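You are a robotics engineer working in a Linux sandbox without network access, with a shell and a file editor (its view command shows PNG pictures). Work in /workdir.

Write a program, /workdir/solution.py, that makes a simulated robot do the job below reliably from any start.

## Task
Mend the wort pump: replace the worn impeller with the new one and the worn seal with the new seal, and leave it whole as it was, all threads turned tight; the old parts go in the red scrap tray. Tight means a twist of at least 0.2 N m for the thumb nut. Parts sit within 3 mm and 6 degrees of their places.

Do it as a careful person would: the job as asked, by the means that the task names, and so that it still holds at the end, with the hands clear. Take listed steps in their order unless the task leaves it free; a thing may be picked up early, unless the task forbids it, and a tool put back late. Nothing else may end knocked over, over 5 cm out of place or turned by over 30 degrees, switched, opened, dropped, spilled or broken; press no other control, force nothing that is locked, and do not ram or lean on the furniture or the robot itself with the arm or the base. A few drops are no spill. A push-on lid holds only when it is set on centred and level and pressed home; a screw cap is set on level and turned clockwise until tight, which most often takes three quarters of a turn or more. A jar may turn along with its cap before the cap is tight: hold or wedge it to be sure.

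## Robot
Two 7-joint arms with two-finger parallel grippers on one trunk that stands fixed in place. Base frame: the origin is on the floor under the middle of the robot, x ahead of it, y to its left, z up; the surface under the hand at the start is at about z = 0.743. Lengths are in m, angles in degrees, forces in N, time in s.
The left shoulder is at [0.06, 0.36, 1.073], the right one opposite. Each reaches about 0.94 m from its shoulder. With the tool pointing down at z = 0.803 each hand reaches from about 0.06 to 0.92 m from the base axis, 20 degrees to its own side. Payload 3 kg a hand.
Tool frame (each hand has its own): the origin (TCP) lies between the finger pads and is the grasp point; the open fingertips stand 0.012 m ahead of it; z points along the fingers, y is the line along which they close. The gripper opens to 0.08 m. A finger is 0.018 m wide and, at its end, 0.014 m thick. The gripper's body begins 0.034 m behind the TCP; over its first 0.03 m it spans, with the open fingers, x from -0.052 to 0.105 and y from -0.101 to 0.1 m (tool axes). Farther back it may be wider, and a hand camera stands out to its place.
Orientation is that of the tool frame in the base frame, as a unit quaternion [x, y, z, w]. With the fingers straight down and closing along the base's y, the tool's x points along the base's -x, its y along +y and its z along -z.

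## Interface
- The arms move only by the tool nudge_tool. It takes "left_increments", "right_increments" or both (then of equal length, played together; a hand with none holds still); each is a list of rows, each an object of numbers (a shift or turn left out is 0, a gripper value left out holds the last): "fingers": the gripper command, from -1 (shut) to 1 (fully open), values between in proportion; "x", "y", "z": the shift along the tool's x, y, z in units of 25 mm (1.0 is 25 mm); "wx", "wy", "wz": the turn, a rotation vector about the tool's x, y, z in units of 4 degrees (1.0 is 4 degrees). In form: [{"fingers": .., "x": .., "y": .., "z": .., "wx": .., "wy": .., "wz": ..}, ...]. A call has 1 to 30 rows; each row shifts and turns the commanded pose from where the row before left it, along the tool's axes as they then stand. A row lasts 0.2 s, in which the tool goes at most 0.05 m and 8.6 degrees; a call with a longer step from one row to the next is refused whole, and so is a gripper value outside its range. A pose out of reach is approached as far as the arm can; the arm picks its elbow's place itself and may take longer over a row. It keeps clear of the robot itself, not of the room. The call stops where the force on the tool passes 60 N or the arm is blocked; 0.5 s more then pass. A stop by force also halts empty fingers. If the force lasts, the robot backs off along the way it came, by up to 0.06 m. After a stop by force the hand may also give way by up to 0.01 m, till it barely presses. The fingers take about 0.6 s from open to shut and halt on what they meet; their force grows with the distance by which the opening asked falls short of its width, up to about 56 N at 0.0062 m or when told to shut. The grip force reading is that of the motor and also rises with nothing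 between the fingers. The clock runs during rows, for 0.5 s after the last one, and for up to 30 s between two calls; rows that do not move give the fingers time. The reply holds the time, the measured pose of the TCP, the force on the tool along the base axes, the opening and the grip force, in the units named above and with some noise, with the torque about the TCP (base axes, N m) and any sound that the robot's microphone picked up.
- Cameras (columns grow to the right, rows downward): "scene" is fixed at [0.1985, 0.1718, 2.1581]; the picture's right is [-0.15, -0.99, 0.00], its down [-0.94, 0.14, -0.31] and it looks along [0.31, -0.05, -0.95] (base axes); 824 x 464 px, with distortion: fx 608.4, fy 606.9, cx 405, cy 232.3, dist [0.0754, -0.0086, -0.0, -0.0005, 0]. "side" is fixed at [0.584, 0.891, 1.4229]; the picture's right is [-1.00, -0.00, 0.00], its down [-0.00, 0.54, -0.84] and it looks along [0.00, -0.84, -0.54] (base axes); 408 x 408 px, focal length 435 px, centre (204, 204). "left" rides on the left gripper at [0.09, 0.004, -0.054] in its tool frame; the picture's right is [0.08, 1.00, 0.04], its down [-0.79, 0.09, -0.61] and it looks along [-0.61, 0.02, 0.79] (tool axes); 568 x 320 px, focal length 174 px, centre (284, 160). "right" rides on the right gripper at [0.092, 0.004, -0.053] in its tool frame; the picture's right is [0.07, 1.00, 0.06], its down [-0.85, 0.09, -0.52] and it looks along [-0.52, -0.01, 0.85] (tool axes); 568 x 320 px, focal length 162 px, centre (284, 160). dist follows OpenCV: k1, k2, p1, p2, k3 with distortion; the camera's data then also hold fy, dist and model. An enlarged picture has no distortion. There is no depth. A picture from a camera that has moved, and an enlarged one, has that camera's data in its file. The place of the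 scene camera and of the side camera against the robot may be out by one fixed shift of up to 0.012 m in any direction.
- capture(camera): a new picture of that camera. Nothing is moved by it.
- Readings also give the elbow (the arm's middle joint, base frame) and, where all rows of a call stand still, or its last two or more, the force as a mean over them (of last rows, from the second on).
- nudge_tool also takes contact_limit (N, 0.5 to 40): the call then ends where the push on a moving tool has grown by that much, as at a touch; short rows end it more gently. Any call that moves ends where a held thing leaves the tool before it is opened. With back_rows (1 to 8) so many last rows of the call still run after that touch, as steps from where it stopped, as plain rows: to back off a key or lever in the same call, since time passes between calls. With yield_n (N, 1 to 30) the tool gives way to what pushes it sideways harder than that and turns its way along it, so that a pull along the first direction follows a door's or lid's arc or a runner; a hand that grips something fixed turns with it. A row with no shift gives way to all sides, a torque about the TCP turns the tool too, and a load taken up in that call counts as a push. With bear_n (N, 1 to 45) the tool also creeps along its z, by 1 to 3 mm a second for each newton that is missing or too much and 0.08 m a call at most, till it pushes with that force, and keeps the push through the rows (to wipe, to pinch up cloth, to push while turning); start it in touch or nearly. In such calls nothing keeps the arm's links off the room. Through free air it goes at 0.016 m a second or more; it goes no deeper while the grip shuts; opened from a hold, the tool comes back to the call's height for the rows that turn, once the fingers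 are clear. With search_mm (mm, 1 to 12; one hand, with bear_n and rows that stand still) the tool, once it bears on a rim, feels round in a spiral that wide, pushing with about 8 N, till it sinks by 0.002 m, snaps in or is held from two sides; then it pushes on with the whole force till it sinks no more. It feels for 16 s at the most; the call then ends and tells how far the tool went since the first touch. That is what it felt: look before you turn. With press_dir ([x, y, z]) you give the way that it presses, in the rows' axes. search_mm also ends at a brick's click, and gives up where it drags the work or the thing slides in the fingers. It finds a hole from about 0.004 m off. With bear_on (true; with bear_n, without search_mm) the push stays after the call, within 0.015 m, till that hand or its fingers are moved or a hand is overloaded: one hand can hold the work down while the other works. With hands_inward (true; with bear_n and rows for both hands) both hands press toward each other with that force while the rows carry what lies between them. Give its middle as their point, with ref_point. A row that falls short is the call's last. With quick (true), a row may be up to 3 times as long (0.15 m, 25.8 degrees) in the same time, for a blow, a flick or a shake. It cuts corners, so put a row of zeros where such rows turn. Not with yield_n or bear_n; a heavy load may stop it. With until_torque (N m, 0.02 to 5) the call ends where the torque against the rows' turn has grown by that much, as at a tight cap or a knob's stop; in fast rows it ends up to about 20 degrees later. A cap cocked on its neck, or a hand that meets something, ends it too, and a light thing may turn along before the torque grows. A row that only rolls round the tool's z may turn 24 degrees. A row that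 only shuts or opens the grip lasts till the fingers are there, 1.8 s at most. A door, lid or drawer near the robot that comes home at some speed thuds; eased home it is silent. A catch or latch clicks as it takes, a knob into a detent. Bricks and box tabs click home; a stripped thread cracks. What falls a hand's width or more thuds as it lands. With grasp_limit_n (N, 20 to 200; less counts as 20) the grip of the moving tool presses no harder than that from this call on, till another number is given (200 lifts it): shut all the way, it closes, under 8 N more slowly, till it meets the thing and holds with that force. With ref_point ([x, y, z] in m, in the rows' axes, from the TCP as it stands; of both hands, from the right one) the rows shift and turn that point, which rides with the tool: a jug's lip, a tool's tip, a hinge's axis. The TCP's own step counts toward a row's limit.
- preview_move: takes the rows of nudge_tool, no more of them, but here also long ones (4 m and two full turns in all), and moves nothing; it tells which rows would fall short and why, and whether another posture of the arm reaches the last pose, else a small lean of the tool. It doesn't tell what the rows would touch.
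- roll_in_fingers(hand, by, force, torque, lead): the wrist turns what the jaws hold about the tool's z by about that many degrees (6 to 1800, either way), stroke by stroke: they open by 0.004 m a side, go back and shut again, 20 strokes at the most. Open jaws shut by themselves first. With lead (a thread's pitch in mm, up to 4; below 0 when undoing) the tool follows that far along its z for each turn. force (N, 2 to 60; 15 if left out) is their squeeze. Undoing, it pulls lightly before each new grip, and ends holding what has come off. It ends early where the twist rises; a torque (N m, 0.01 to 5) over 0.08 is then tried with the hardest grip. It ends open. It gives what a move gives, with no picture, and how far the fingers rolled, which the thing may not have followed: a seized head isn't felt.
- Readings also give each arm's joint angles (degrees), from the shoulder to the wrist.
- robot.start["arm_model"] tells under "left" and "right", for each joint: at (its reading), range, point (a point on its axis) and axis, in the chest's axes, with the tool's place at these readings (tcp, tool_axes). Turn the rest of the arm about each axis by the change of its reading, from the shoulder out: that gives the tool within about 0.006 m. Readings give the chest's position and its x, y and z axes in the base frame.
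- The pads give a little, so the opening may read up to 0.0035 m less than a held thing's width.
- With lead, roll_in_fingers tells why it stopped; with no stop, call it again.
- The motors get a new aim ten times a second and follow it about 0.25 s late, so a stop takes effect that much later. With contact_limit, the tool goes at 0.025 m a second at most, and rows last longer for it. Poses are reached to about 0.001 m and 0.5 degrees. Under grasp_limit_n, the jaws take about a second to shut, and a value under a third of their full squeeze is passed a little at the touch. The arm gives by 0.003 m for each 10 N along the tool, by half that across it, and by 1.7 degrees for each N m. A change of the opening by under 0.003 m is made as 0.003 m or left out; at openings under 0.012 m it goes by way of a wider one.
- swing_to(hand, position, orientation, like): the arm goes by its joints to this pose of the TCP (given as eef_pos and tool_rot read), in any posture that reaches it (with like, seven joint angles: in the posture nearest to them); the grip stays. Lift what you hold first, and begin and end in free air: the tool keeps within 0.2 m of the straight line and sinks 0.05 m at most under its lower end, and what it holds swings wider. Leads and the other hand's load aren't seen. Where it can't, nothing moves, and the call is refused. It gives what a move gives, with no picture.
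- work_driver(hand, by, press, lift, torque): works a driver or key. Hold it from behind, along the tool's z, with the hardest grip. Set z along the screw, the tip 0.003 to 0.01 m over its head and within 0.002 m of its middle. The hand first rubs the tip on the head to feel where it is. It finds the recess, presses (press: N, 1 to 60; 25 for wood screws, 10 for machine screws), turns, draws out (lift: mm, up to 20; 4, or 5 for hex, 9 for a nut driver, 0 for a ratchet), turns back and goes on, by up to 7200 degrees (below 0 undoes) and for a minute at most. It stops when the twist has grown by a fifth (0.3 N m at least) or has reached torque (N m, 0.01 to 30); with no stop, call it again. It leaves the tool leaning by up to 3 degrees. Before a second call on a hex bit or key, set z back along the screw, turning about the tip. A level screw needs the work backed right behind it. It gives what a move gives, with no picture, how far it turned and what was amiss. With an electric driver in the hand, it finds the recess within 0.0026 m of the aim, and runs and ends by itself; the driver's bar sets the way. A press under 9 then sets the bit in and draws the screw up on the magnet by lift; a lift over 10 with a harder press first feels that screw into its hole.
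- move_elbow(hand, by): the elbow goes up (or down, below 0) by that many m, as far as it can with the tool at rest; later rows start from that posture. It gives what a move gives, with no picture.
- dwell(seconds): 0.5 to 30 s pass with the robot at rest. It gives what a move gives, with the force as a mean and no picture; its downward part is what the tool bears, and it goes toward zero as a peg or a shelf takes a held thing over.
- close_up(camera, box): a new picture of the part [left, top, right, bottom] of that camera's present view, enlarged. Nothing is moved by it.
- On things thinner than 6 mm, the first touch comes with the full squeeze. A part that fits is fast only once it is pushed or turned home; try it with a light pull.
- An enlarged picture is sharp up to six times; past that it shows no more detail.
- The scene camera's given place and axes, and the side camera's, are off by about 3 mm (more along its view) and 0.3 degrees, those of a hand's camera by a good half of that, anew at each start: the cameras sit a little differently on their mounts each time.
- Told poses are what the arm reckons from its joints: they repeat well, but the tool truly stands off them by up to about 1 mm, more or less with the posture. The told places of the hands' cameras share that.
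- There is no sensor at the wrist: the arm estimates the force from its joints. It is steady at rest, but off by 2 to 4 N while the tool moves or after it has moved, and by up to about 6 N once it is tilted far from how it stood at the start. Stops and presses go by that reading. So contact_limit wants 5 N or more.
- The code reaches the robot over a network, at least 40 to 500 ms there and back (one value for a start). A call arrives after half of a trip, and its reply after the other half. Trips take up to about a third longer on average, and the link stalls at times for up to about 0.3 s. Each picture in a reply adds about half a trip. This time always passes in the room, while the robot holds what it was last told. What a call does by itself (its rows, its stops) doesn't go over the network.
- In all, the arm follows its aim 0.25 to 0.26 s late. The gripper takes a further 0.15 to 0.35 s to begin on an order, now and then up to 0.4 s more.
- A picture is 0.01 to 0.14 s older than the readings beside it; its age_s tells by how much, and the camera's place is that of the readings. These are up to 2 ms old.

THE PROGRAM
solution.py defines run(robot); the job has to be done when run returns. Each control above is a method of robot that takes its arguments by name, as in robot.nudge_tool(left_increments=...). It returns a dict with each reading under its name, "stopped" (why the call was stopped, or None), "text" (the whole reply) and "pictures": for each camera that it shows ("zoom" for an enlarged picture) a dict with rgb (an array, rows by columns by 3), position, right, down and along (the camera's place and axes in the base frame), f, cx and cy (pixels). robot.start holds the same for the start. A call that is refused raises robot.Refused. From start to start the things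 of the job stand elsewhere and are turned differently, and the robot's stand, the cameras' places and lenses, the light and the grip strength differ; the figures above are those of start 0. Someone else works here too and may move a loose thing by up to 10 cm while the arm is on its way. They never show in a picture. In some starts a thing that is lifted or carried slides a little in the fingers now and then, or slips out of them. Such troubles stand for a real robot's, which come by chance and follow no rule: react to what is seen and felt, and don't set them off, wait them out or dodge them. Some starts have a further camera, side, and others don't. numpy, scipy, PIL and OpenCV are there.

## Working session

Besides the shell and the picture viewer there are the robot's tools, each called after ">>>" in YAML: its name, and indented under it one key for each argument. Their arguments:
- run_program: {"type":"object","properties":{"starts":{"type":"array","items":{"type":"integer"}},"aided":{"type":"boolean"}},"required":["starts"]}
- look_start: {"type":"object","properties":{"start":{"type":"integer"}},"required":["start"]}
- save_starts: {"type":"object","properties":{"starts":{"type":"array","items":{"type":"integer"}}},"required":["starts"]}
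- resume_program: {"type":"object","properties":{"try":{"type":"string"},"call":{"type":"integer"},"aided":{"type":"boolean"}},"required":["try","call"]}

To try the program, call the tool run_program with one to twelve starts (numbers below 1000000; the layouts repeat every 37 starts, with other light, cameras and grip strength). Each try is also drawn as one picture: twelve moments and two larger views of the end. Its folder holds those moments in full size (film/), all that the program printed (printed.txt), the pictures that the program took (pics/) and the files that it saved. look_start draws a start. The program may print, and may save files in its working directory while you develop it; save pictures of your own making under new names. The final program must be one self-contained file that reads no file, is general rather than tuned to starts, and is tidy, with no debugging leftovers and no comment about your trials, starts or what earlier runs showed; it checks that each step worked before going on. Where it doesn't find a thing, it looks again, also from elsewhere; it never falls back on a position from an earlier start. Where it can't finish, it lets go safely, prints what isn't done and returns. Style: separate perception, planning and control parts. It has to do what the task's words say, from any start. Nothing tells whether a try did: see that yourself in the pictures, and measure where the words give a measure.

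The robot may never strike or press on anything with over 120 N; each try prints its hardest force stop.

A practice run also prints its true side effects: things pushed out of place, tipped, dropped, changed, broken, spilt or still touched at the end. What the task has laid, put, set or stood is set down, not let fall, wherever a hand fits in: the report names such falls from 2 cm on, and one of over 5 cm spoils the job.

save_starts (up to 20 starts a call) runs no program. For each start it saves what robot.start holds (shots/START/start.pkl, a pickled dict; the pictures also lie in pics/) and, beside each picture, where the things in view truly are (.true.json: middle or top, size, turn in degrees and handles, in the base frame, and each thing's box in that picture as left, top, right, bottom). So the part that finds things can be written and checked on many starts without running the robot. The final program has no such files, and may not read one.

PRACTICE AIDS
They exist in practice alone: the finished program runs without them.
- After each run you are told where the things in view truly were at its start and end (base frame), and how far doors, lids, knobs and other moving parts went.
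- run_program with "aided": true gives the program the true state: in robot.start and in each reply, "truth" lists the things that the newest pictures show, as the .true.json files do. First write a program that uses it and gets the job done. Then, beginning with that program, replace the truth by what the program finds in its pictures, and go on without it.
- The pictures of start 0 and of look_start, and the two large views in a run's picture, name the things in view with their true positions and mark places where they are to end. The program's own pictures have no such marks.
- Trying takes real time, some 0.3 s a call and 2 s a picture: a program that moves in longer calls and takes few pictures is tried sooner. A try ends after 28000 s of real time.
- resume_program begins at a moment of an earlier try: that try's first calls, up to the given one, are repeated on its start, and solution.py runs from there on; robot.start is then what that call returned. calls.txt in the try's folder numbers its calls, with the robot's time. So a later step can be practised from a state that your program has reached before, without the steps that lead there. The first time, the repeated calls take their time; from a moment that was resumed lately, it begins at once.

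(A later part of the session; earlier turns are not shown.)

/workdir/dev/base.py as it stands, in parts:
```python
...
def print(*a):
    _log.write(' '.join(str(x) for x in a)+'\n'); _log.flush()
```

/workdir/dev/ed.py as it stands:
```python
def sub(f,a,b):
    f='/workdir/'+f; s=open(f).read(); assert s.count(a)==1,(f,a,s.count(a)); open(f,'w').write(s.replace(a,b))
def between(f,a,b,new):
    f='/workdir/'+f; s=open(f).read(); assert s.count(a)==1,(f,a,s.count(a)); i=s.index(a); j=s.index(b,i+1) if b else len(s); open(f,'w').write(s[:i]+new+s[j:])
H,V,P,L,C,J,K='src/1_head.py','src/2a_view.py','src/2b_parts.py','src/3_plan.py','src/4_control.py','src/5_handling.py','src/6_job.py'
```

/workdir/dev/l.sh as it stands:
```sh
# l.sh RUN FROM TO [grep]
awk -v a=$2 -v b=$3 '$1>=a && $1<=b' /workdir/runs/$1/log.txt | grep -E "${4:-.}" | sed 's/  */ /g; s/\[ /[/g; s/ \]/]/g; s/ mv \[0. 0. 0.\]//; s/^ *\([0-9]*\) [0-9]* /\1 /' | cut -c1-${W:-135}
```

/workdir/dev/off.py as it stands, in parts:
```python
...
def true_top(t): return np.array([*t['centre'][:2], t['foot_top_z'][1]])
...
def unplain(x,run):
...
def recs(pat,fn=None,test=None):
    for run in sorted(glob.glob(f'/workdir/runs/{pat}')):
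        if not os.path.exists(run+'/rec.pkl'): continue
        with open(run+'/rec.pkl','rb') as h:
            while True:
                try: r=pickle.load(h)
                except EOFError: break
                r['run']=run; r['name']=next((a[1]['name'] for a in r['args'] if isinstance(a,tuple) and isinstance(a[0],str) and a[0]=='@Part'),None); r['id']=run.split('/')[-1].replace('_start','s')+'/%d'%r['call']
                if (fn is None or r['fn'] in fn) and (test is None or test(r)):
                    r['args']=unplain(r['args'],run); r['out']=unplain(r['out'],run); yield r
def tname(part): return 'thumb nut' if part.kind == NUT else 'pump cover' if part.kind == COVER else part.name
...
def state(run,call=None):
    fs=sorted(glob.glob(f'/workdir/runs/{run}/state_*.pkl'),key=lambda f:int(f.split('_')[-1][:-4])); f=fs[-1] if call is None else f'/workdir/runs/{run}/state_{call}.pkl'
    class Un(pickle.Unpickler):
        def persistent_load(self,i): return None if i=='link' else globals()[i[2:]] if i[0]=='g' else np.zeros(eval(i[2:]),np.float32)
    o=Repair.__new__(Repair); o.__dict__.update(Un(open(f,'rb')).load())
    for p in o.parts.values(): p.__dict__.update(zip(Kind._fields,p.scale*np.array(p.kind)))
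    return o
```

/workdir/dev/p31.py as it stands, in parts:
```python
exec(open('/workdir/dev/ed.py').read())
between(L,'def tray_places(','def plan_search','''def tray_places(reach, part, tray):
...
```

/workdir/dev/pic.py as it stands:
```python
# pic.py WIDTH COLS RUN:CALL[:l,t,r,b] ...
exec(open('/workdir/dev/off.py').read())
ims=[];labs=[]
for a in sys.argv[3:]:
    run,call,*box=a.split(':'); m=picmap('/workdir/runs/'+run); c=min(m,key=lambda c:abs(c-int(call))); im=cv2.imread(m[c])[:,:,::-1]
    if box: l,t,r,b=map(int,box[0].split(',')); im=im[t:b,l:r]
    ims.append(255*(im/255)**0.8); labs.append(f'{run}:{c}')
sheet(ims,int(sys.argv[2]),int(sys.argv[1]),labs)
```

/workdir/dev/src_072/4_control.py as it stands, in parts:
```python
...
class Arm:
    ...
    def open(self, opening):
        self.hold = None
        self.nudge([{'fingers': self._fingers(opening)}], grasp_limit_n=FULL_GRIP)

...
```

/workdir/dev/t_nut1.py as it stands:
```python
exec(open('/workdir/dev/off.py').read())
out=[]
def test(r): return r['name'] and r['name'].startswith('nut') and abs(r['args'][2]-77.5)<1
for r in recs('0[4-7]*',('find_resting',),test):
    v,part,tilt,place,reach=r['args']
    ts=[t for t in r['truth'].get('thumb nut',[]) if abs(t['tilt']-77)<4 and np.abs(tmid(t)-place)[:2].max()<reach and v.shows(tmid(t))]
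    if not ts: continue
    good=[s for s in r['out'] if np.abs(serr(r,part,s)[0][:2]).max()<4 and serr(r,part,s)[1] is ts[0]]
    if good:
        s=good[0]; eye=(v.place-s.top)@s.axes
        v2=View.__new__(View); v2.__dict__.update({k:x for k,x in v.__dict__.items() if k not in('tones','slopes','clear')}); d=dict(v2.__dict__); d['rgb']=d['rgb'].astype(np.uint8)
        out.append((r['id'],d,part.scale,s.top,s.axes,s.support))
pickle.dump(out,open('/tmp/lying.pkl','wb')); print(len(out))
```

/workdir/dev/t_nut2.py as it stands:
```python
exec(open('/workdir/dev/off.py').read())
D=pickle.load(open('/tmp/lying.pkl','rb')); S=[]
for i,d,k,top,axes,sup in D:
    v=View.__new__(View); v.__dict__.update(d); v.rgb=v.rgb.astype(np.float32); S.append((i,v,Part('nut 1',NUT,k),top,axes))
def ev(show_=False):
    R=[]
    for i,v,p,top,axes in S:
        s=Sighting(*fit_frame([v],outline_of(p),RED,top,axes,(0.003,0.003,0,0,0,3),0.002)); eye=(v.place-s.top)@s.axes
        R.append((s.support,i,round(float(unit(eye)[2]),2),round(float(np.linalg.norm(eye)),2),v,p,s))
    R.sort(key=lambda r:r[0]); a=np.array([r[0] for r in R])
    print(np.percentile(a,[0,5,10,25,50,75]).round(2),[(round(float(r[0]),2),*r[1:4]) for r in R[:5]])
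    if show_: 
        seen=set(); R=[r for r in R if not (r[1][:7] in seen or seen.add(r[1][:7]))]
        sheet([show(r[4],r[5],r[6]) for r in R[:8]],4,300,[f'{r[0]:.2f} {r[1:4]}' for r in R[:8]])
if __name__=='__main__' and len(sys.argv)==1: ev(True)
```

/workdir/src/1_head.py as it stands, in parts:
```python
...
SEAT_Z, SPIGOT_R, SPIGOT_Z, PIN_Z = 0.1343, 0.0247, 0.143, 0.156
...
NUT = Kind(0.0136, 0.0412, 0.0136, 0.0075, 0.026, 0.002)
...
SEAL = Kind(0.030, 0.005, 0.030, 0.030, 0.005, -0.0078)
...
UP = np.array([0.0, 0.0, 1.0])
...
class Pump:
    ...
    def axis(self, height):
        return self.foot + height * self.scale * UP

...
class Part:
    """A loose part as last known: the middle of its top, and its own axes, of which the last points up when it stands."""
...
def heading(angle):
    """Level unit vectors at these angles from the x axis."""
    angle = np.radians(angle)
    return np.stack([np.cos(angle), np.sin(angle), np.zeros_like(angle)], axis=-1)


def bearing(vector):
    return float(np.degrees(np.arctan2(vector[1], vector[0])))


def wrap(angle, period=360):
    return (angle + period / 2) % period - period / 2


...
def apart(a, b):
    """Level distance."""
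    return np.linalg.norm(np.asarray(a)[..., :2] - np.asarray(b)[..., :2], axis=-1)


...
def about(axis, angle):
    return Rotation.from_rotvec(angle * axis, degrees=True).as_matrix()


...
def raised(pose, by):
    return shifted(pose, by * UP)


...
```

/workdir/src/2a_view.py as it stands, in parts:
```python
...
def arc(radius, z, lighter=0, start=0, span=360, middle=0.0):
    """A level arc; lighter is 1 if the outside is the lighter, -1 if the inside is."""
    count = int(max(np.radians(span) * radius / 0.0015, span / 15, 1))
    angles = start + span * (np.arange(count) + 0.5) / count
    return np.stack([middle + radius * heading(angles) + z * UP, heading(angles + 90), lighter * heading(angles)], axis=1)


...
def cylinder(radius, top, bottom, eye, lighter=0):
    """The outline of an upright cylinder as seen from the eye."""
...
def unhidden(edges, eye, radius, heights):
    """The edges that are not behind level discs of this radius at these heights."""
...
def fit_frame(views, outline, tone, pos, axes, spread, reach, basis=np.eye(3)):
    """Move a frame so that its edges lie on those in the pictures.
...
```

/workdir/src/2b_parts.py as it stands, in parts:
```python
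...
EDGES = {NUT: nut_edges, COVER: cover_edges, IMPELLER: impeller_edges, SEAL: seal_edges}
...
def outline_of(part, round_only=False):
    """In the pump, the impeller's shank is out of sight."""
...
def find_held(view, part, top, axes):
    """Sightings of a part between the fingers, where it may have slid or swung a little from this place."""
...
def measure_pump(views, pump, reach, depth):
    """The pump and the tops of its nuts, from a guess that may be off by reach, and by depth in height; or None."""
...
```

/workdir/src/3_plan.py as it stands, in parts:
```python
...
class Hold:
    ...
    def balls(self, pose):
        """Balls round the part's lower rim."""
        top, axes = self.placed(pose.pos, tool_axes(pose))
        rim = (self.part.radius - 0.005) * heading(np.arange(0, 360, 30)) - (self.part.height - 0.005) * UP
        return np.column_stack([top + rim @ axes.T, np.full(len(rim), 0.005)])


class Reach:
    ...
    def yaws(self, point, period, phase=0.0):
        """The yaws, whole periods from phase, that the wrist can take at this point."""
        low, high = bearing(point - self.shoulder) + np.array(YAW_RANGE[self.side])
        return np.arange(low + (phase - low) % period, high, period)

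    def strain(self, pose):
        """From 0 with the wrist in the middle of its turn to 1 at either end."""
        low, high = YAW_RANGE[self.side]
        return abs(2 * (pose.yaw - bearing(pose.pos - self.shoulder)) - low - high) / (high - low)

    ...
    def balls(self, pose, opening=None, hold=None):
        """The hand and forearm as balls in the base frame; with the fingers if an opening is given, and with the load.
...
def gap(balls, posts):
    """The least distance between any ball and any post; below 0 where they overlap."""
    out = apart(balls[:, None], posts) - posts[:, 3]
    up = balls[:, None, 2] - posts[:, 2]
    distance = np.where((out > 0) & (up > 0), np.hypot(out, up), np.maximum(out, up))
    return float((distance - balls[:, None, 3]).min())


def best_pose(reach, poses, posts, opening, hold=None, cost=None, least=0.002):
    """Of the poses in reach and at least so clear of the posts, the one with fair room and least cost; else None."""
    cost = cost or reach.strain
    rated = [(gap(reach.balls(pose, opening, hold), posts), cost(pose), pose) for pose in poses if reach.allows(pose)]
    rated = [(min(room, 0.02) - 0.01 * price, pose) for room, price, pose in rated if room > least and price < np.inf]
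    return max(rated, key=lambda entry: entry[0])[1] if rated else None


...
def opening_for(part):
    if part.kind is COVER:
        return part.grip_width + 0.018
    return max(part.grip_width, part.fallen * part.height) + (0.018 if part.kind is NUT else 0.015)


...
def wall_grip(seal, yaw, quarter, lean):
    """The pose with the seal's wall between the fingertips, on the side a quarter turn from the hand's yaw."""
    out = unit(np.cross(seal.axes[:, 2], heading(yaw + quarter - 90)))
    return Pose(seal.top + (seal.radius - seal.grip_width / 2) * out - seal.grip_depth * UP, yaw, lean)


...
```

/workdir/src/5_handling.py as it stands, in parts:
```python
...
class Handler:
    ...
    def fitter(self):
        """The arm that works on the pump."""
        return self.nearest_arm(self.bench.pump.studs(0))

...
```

View /workdir/view/a.png

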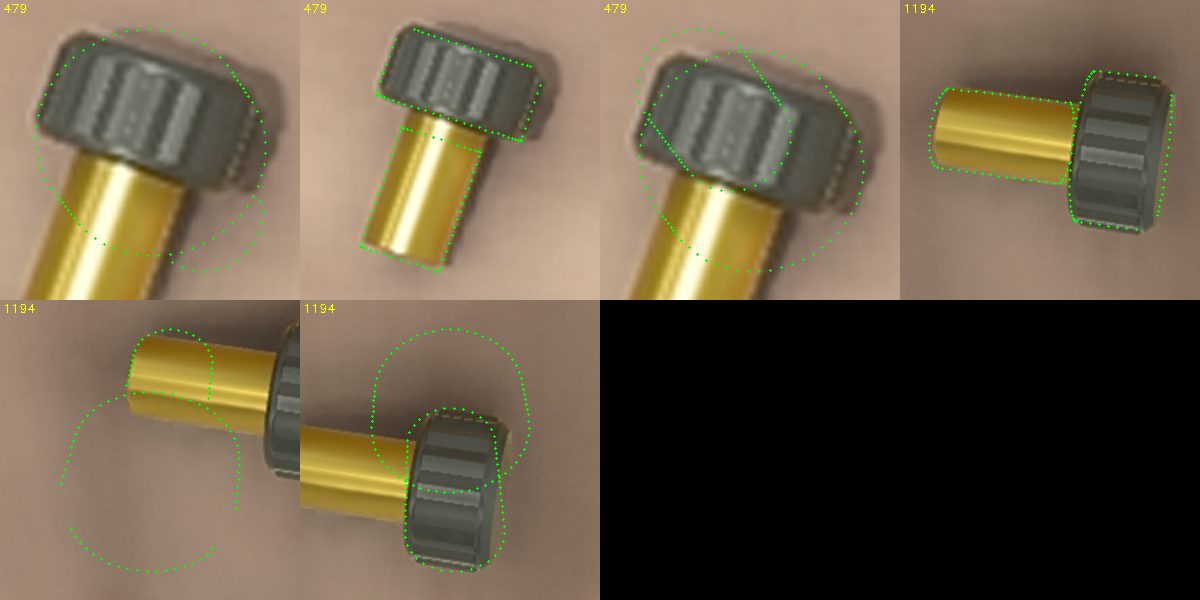

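```bash
cd /workdir && python3 - <<'E'
exec(open('/workdir/dev/ed.py').read())
sub('dev/off.py',"""                    r['args']=unplain(r['args'],run); r['out']=unplain(r['out'],run); yield r""","""                    try: r['args']=unplain(r['args'],run); r['out']=unplain(r['out'],run)
                    except (KeyError,TypeError): continue
                    yield r""")
E
time python3 dev/t_nut1.py && python3 dev/t_nut2.py
```

```text
Traceback (most recent call last):
  File "/workdir/dev/t_nut1.py", line 4, in <module>
    for r in recs('0[4-7]*',('find_resting',),test):
             ~~~~^^^^^^^^^^^^^^^^^^^^^^^^^^^^^^^^^^
  File "<string>", line 72, in recs
  File "/workdir/dev/t_nut1.py", line 3, in test
    def test(r): return r['name'] and r['name'].startswith('nut') and abs(r['args'][2]-77.5)<1
                                                                          ~~~~~~~~~^^^
IndexError: tuple index out of range

real	0m1.280s
user	0m1.232s
sys	0m0.100s
```

View /workdir/view/a.png

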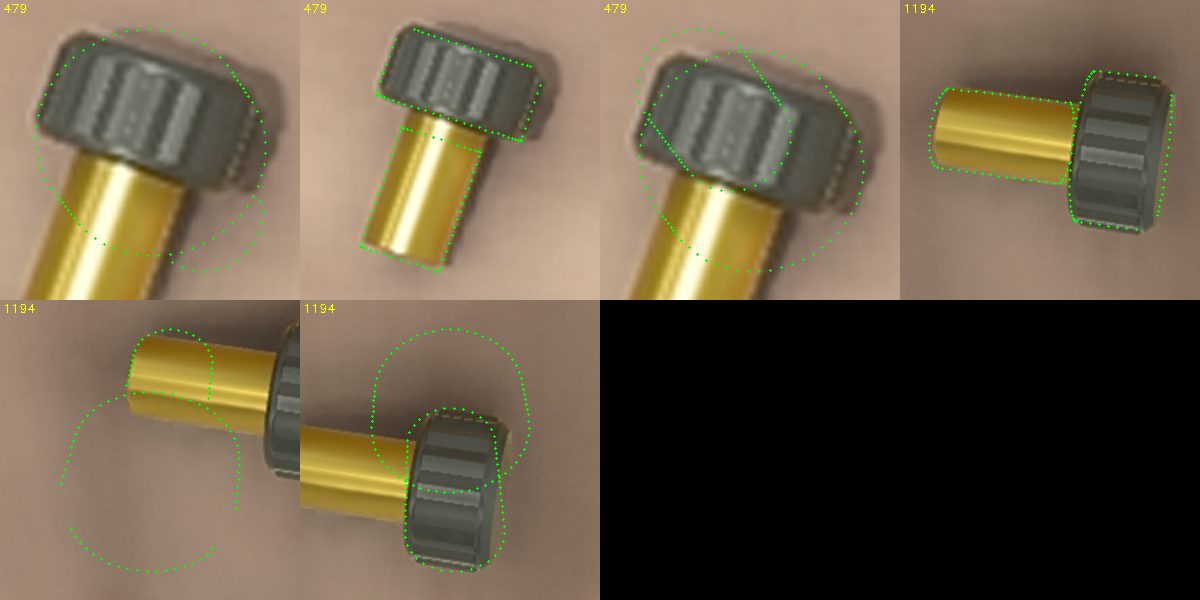

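```bash
cd /workdir && sed -i "s/startswith('nut') and abs/startswith('nut') and len(r['args'])==5 and abs/" dev/t_nut1.py && time python3 dev/t_nut1.py && python3 dev/t_nut2.py
```

```text
56
[0.39 0.53 0.55 0.6  0.72 0.9 ] [(0.39, '075s72/581', 0.03, 0.14), (0.45, '075s45/1257', 0.09, 0.15), (0.49, '075s45/1194', 0.09, 0.16), (0.55, '075s45/625', -0.02, 1.1), (0.55, '075s45/581', -0.02, 1.1)]
real	0m3.787s
user	0m3.675s
sys	0m0.187s
```

View /workdir/view/a.png

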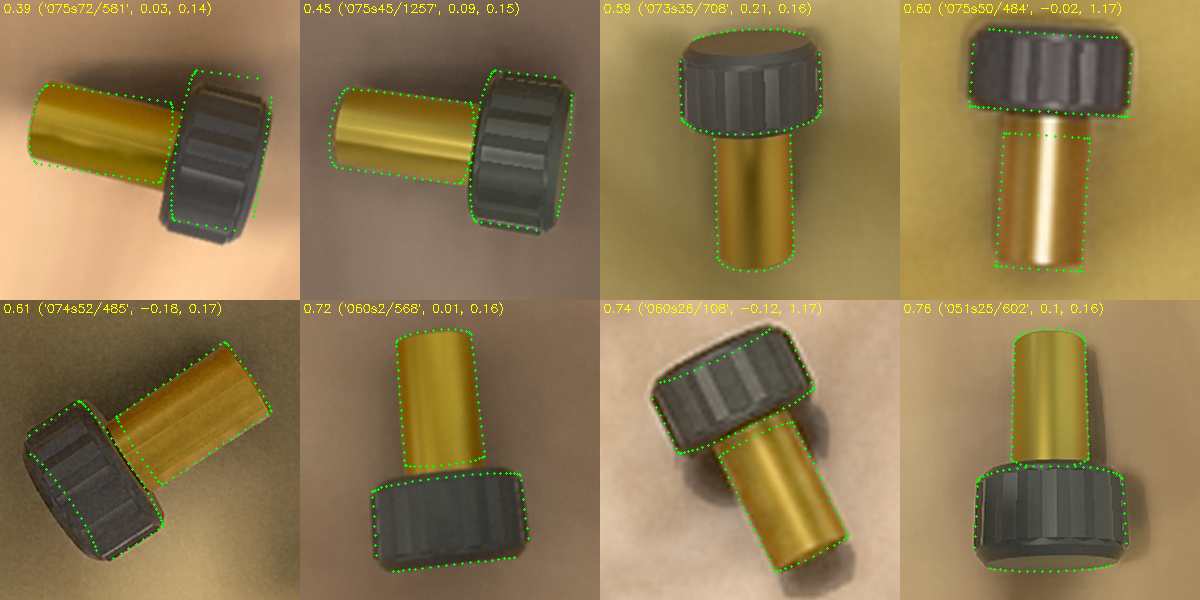

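```bash
cd /workdir && cat > dev/t_nut3.py <<'E'
import sys; sys.argv.append('x')
exec(open('/workdir/dev/t_nut2.py').read())
seen={}; S=[s for s in S if seen.setdefault((s[0][:6],s[1].hand is None),[]).append(1) or len(seen[(s[0][:6],s[1].hand is None)])<=3]
print(len(S))
def mk(R,zb,rf=0.0122):
    global knob_edges
    def knob_edges(eye):
        edges = cylinder(0.0138, -0.002, -0.0137, eye, 1)
        if abs(eye[2]) > np.hypot(*eye[:2]):
            return edges
        edges = cylinder(R, -0.002, -0.0137, eye, 1)
        return np.vstack([edges[edges[:, 1, 2] != 0], arc(rf, 0, 1, bearing(eye) + (110 if eye[2] > 0 else -70), 140),
                          arc(rf, zb, 1, bearing(eye) + (-70 if eye[2] > zb else 110), 140)])
    def ne(eye):
        shank = cylinder(0.0075, -0.018, -0.0412, eye)
        return [knob_edges(eye), unhidden(shank[shank[:, 0, 2] < -0.018], eye, 0.0138, (-0.002, -0.0137))], []
    EDGES[NUT]=ne
ev()
for R,zb in ((0.0138,-0.0153),(0.0138,-0.015),(0.0136,-0.015),(0.0136,-0.0147)):
    mk(R,zb); print(R,zb); ev()
mk(0.0138,-0.015)
for RED in (np.array((1.3,-0.3,0)),np.array((1.4,0,-0.5)),np.array((1.0,0.4,-0.6))):
    print(RED); ev()
RED=np.array((0.7,0.3,0)); ev(True)
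E
python3 dev/t_nut3.py
```

```text
39
[0.39 0.57 0.59 0.68 0.83 0.92] [(0.39, '075s72/581', 0.03, 0.14), (0.49, '075s45/1194', 0.09, 0.16), (0.58, '075s45/479', -0.02, 1.1), (0.58, '075s45/536', -0.02, 1.1), (0.59, '073s35/708', 0.21, 0.16)]
0.0138 -0.0153
[0.58 0.81 0.84 0.91 0.94 0.99] [(0.58, '075s45/1194', 0.07, 0.16), (0.62, '074s52/485', -0.17, 0.17), (0.83, '073s35/801', 0.91, 0.12), (0.84, '060s26/108', -0.12, 1.17), (0.85, '073s35/708', 0.2, 0.16)]
0.0138 -0.015
[0.53 0.8  0.86 0.91 0.93 0.98] [(0.53, '075s45/1194', 0.07, 0.16), (0.63, '074s52/485', -0.17, 0.17), (0.81, '073s35/708', 0.2, 0.16), (0.83, '073s35/801', 0.91, 0.12), (0.87, '073s54/311', 0.32, 1.1)]
0.0136 -0.015
[0.57 0.71 0.83 0.88 0.92 0.96] [(0.57, '075s45/1194', 0.08, 0.16), (0.63, '074s52/485', -0.17, 0.17), (0.72, '073s35/708', 0.2, 0.16), (0.83, '073s35/801', 0.91, 0.12), (0.84, '074s41/620', 0.28, 0.17)]
0.0136 -0.0147
[0.55 0.65 0.78 0.88 0.92 0.95] [(0.55, '075s72/581', 0.01, 0.14), (0.6, '075s45/1194', 0.1, 0.16), (0.66, '074s52/485', -0.17, 0.17), (0.68, '073s35/708', 0.21, 0.16), (0.8, '074s41/620', 0.28, 0.17)]
[ 1.3 -0.3  0. ]
[0.56 0.77 0.85 0.91 0.93 0.98] [(0.56, '075s45/1194', 0.07, 0.16), (0.62, '074s52/485', -0.17, 0.17), (0.78, '073s35/708', 0.2, 0.16), (0.81, '073s35/801', 0.91, 0.12), (0.86, '060s26/108', -0.12, 1.17)]
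[ 1.4  0.  -0.5]
[0.57 0.77 0.81 0.9  0.94 0.99] [(0.57, '075s45/1194', 0.07, 0.16), (0.6, '074s52/485', -0.17, 0.17), (0.79, '073s35/708', 0.2, 0.16), (0.8, '060s2/521', 0.11, 1.12), (0.81, '060s26/108', -0.12, 1.17)]
[ 1.   0.4 -0.6]
[0.55 0.78 0.82 0.89 0.94 0.99] [(0.55, '075s45/1194', 0.07, 0.16), (0.61, '074s52/485', -0.17, 0.17), (0.8, '060s2/521', 0.11, 1.12), (0.8, '060s26/108', -0.12, 1.17), (0.82, '073s35/708', 0.2, 0.16)]
[0.53 0.8  0.86 0.91 0.93 0.98] [(0.53, '075s45/1194', 0.07, 0.16), (0.63, '074s52/485', -0.17, 0.17), (0.81, '073s35/708', 0.2, 0.16), (0.83, '073s35/801', 0.91, 0.12), (0.87, '073s54/311', 0.32, 1.1)]
```

View /workdir/view/a.png

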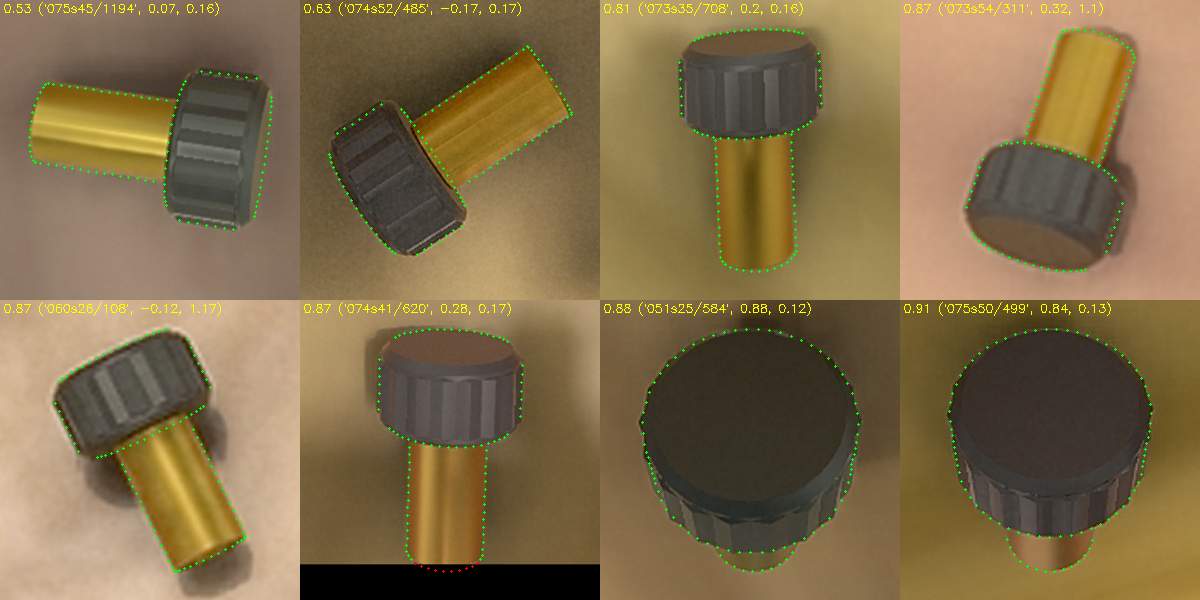

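```bash
cd /workdir && cat > dev/p32.py <<'E'
exec(open('/workdir/dev/ed.py').read())
between(P,'def knob_edges(eye):','def cover_edges','''def knob_edges(eye):
    """From the side, its ends are outlined by its faces, which are smaller than its rim."""
    edges = cylinder(0.0138, -0.002, -0.0137, eye, 1)
    if abs(eye[2]) > np.hypot(*eye[:2]):
        return edges
    ends = [arc(0.0122, z, 1, bearing(eye) - 70 + 180 * shown, 140) for z, shown in ((0, eye[2] > 0), (-0.0152, eye[2] < -0.0152))]
    return np.vstack([edges[edges[:, 1, 2] != 0]] + ends)


def nut_edges(eye):
    shank = unhidden(cylinder(0.0075, -0.018, -0.0412, eye), eye, 0.0138, (-0.002, -0.0137))
    return [knob_edges(eye), shank[shank[:, 0, 2] < -0.018]], []


''')
E
cp -r src dev/src_075; python3 dev/p32.py; cat > dev/t_mp.py <<'E'
exec(open('/workdir/dev/off.py').read())
A=[];B=[]
for r in recs('07[45]*',('measure_pump',),lambda r:len(r['args'][0])>1):
    new=measure_pump(*r['args']); old=r['out']; T=[true_top(t) for t in r['truth']['thumb nut']]
    for o,l in ((old,A),(new,B)):
        l.append([min((k-t for t in T),key=np.linalg.norm) for k in o[1]])
A=np.array(A)*1000;B=np.array(B)*1000
for X in (A,B): print(X.mean((0,1)).round(2),X.std((0,1)).round(2),np.linalg.norm(X[...,:2],axis=-1).max().round(2),(X-X.mean(1,keepdims=True)).std((0,1)).round(2))
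a=[];b=[]
for r in recs('075*',('find_held',),lambda r:r['name'].startswith('nut') and r['call']%3==0):
    a.append(r['out'][0].support); b.append(find_held(*r['args'])[0].support)
print(np.percentile(a,[0,10,50]).round(2),np.percentile(b,[0,10,50]).round(2))
E
time python3 dev/t_mp.py
cat > dev/t_nut4.py <<'E'
import sys; sys.argv.append('x')
exec(open('/workdir/dev/t_nut2.py').read())
for i,v,p,top,axes in S:
    if i in ('075s45/1194','074s52/485','075s72/581','073s35/708'):
        print(i,[round(float(fit_frame([v],outline_of(p),RED,top,axes,sp,0.002)[2]),2) for sp in ((0.003,0.003,0,0,0,3),(0.003,0.003,0,2,2,3),(0.003,0.003,0.002,0,0,3),(0.003,0.003,0,0,0,6))])
E
python3 dev/t_nut4.py
```

```text
[ 0.02  0.12 -0.4 ] [0.55 0.47 0.66] 1.99 [0.33 0.32 0.24]
[ 0.02  0.1  -0.44] [0.55 0.48 0.66] 1.99 [0.33 0.33 0.23]
[0.51 0.83 1.  ] [0.56 0.88 0.96]
073s35/708 [0.84, 0.97, 0.94, 0.84]
074s52/485 [0.63, 0.8, 0.64, 0.63]
075s45/1194 [0.56, 0.7, 0.88, 0.56]
075s72/581 [0.93, 0.92, 0.93, 0.93]
real	0m44.409s
user	0m42.891s
sys	0m3.465s
```

```bash
cd /workdir && sh dev/l.sh 075_start55 270 365 | head -40; python3 dev/pic.py 400 3 075_start55:300 075_start55:310 075_start55:360
```

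```text
274 gauge l y-36 l0 w39.5 worn impeller [0.637 0.211 0.867] tilt 0/0 ERR [0.4 -0.5 0.6] dy -5.4 sup 0.42
274 grasp True l y-36 l0 w39.5 worn impeller [0.637 0.211 0.867] tilt 0/0 ERR [0.4 -0.5 0.6] dy -5.4 
277 check_tray True l y-21 l0 w39.5 worn impeller [0.653 -0.071 0.825] tilt 0/0 ERR [0.3 -1. -0.1] dy -5.3 
278 gauge l y-21 l0 w39.5 worn impeller [0.653 -0.071 0.825] tilt 0/0 ERR [0.3 -1. -0.1] dy -5.3 sup 0.66
285 accept True worn impeller [0.653 -0.07 0.766] tilt 0/0 ERR [0.2 -0.4 -0.2] dy 0.1 mv [-0.2 0.1 0.] confirm 0.88
285 ===== scrap the worn seal
295 lift_seal worn seal [0.637 0.212 0.868] tilt 0/0 ERR [0.5 -0.5 1.] (stale) 
297 !MOVED worn seal [0.637 0.212 0.867] -> [0.649 0.195 0.874] -84.0 -75.0 6
297 accept True worn seal [0.65 0.195 0.874] tilt 5/6 ERR [0.6 -0.1 -0.1] mv [12.2 -16.8 6.] look_on_pump 0.84
301 shove_seal worn seal [0.65 0.195 0.874] tilt 5/6 ERR [0.6 -0.1 -0.1] 
304 accept True worn seal [0.65 0.194 0.874] tilt 5/6 ERR [0.6 -0.7 -0.4] mv [0. -0.6 -0.3] look_on_pump 0.96
308 shove_seal worn seal [0.65 0.194 0.874] tilt 5/6 ERR [0.6 -0.7 -0.4] 
311 accept True worn seal [0.65 0.194 0.873] tilt 5/6 ERR [0.7 -0.8 -0.7] mv [0.1 -0.1 -0.4] look_on_pump 0.92
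315 shove_seal worn seal [0.65 0.194 0.873] tilt 5/6 ERR [0.7 -0.8 -0.7] 
318 accept True worn seal [0.65 0.194 0.874] tilt 5/6 ERR [0.9 -1. -0.4] mv [0.2 -0.2 0.3] look_on_pump 0.91
322 shove_seal worn seal [0.65 0.194 0.874] tilt 5/6 ERR [0.9 -1. -0.4] 
325 accept True worn seal [0.65 0.194 0.873] tilt 5/6 ERR [0.9 -1.1 -0.5] mv [-0. -0.1 -0.1] look_on_pump 0.93
329 shove_seal worn seal [0.65 0.194 0.873] tilt 5/6 ERR [0.9 -1.1 -0.5] 
332 accept True worn seal [0.65 0.194 0.874] tilt 5/6 ERR [0.8 -1. -0.5] mv [-0.1 0.1 0.] look_on_pump 0.88
336 shove_seal worn seal [0.65 0.194 0.874] tilt 5/6 ERR [0.8 -1. -0.5] 
339 accept True worn seal [0.65 0.194 0.874] tilt 5/6 ERR [1. -0.8 -0.4] mv [0.2 0.2 0.1] look_on_pump 0.91
343 shove_seal worn seal [0.65 0.194 0.874] tilt 5/6 ERR [1. -0.8 -0.4] 
346 accept True worn seal [0.65 0.194 0.873] tilt 5/6 ERR [0.7 -1.1 -0.7] mv [-0.4 -0.2 -0.3] look_on_pump 0.91
350 shove_seal worn seal [0.65 0.194 0.873] tilt 5/6 ERR [0.7 -1.1 -0.7] 
353 accept True worn seal [0.65 0.194 0.873] tilt 5/6 ERR [0.8 -1. -0.7] mv [0.2 0.1 0.1] look_on_pump 0.90
357 shove_seal worn seal [0.65 0.194 0.873] tilt 5/6 ERR [0.8 -1. -0.7] 
360 accept True worn seal [0.65 0.194 0.873] tilt 5/6 ERR [0.9 -1. -0.7] mv [0. -0. -0.1] look_on_pump 0.89
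360 TROUBLE the worn seal does not come off
363 ===== scrap the worn seal
365 accept True worn seal [0.65 0.194 0.873] tilt 5/6 ERR [0.9 -0.9 -0.8] mv [-0. 0.1 -0.1] look_on_pump 0.92
```

View /workdir/view/a.png

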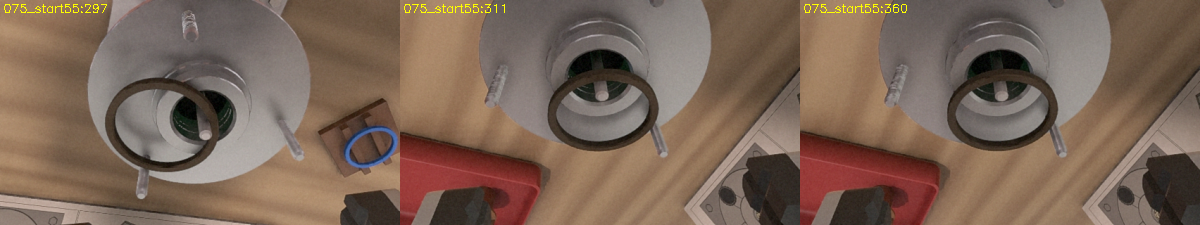

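```bash
cd /workdir && cat > dev/t_perch.py <<'E'
exec(open('/workdir/dev/off.py').read())
o=state('075_start55'); h=o.hands; b=o.bench; p=o.parts['worn seal']; r=h.fitter.reach; pump=b.pump
def ppg(reach, seal, bench, opening, deepers=(0.0025, 0.001, -0.0005)):
    posts = bench.posts(seal); posts=posts[apart(posts,pump.foot)<0.15]
    for deeper in deepers:
        poses = [raised(wall_grip(seal, yaw, quarter, 0.0), -deeper) for yaw in reach.yaws(seal.top, 6)[:30] for quarter in (-90, 90)]
        poses = [pose for pose in poses if gap(reach.balls(pose, seal.grip_width), posts) > 0.001]
        pose = best_pose(reach, poses, posts, opening, cost=lambda pose: 0.1 * reach.strain(pose), least=0.001)
        if pose: return deeper,round(gap(reach.balls(pose,opening),posts),4),round(wrap(bearing(pose.pos-seal.top)-bearing(seal.top-pump.foot)))
print(pump.scale,apart(p.top,pump.foot),p.tilt,(p.foot[2]-pump.axis(SPIGOT_Z)[2]),wrap(bearing(p.top-pump.foot)-pump.outlet),wrap(bearing(p.axes[:,2])-pump.outlet))
for op in (opening_for(p),0.016,0.012): print(op,ppg(r,p,b,op))
for k in (0.88,1.05):
  pump.scale=k; s=Part('worn seal',SEAL,k,p.seat); b.parts=[s]
  for d in (0.012,0.016,0.0195,0.022):
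    row=''
    for tilt in (0,3,6,10,15,20):
      for dz in (-0.001,0.001):
        way=pump.outlet+22; s.axes=about(heading(way+90.),tilt)
        s.top=pump.axis(SPIGOT_Z)+d*k/2*heading(way)+s.axes@(d*k/2*heading(way)+s.height*UP)+dz*UP
        row+='W' if ppg(r,s,b,opening_for(s)) else 'n' if ppg(r,s,b,0.012) else '.'
      row+=' '
    print(k,d,row)
E
time python3 dev/t_perch.py
```

```text
0.9222546161321681 0.0217905977921127 5.213932775793645 -0.0023519230248273404 29.342972587110467 30.28229494517666
0.01961127308066084 None
0.016 (0.0025, 0.0018, 1)
0.012 (0.0025, 0.0036, 7)
0.88 0.012 .. .. .. .. .. .. 
0.88 0.016 .. .. .. .. .W .W 
0.88 0.0195 .. .W .W .W .W WW 
0.88 0.022 nn nW nW nW .W WW 
1.05 0.012 .W nW nW WW WW WW 
1.05 0.016 nW WW WW WW WW WW 
1.05 0.0195 nW WW WW WW WW WW 
1.05 0.022 WW WW WW WW WW WW 
real	0m5.130s
user	0m5.281s
sys	0m0.052s
```

```bash
cd /workdir && sh dev/l.sh 075_start58 385 580 | cut -c1-130| head -60; python3 dev/pic.py 400 3 075_start58:405 075_start58:424 075_start58:426 075_start58:428 075_start58:430 075_start58:570
```

```text
394 press_home True z 0.3 
394 ===== fit the new seal
398 accept True new seal [0.651 0.442 0.754] tilt 0/0 ERR [-0.1 1.4 0.5] mv [-3.5 -1.5 8.] confirm 1.00
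402 gauge l y-30 l0 w3.9 new seal [0.65 0.444 0.753] tilt 0/0 ERR [-0. 0.8 0.2] mv [-1. 1.4 -0.3] sup 0.92
402 grasp True l y-30 l0 w3.9 new seal [0.65 0.444 0.753] tilt 0/0 ERR [-0. 0.8 0.2] 
405 gauge l y-60 l0 w3.9 new seal [0.676 0.187 0.91] tilt 1/1 ERR [0. -0.8 -1.] mv [0.4 -1.3 -0.4] sup 0.92
412 accept True new seal [0.675 0.189 0.868] tilt 4/4 ERR [0.4 0.6 -0.8] mv [-0.8 -0.6 2.1] look_on_pump 0.78
417 press_home True z -0.0 
423 press_home True z 0.1 
430 accept False new seal [0.675 0.189 0.868] tilt 4/0 ERR [-0.6 -0.4 10.2] look_on_pump 0.00
430 ===== put the cover on
434 accept True cover [0.456 0.501 0.766] tilt 0/0 ERR [0. -0. 0.2] dy 0.4 mv [0.7 1.8 0.] confirm 0.97
438 gauge l y-87 l0 w21.6 cover [0.455 0.5 0.766] tilt 0/0 ERR [0.7 -1.8 0.2] dy 0.6 sup 0.91
438 grasp True l y-87 l0 w21.6 cover [0.455 0.5 0.766] tilt 0/0 ERR [0.7 -1.8 0.2] dy 0.6 
439 !MOVED pump cover [0.4548 0.5013 0.766] -> [0.4565 0.5093 0.766] -88.0 -95.0 0
439 TROUBLE the cover slipped out of the fingers
454 accept False cover [0.455 0.499 0.843] tilt 0/0 ERR [-1.6 -9.9 77.] dy 7.6 search 0.00
466 accept True cover [0.637 0.471 0.759] tilt 115/0 ERR [180.7 -38.8 -7.2] dy -54.7 mv [162.9 -8.5 -128.2] search 0.70
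466 ===== put the cover on
470 accept False cover [0.637 0.471 0.759] tilt 115/0 ERR [180.7 -38.8 -7.2] dy -54.7 confirm 0.00
483 accept False cover [0.637 0.471 0.759] tilt 115/0 ERR [180.7 -38.8 -7.2] dy -54.7 search 0.00
495 accept True cover [0.627 0.461 0.759] tilt 116/0 ERR [170.6 -47.8 -6.9] dy 152.4 mv [-10.2 -9.4 0.] search 0.69
499 accept True cover [0.615 0.471 0.76] tilt 118/0 ERR [158.8 -38.4 -5.8] dy -60.5 mv [-11.7 8.7 0.] confirm 0.52
504 grasp False l y-46 l0 w39.1 cover [0.615 0.471 0.76] tilt 118/0 ERR [158.8 -38.4 -5.8] dy -60.5 
506 accept True cover [0.625 0.461 0.76] tilt 117/0 ERR [168.6 -47.9 -6.] dy -63.5 mv [9.9 -9.2 0.] confirm 0.64
511 grasp False l y-45 l-32 w39.1 cover [0.625 0.461 0.76] tilt 117/0 ERR [168.6 -47.9 -6.] dy -63.5 
524 accept False cover [0.625 0.461 0.76] tilt 117/0 ERR [168.6 -47.9 -6.] dy -63.5 search 0.00
536 accept False cover [0.625 0.461 0.76] tilt 117/0 ERR [168.6 -47.9 -6.] dy -63.5 search 0.00
559 accept False cover [0.625 0.461 0.76] tilt 117/0 ERR [168.6 -47.9 -6.] dy -63.5 search 0.00
562 accept True cover [0.457 0.508 0.766] tilt 0/0 ERR [0.8 -0.8 0.2] dy -0.1 mv [-148.6 27.3 51.4] search 0.92
566 accept True cover [0.457 0.509 0.766] tilt 0/0 ERR [0.3 0. 0.2] dy -0.1 mv [-0.5 0.8 0.] confirm 0.99
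570 gauge l y-95 l0 w21.6 cover [0.458 0.509 0.766] tilt 0/0 ERR [0.4 0.9 0.2] dy -0.1 sup 0.96
570 grasp True l y-95 l0 w21.6 cover [0.458 0.509 0.766] tilt 0/0 ERR [0.4 0.9 0.2] dy -0.1 
573 gauge l y-87 l0 w21.6 cover [0.677 0.189 0.966] tilt 0/0 ERR [-0.2 0.7 0.2] dy 0.6 sup 0.95
577 TROUBLE the cover does not find its way in
580 gauge l y-87 l0 w21.6 cover [0.456 0.501 0.827] tilt 0/0 ERR [-0.1 0.7 -0.4] dy 0.7 sup 0.85
```

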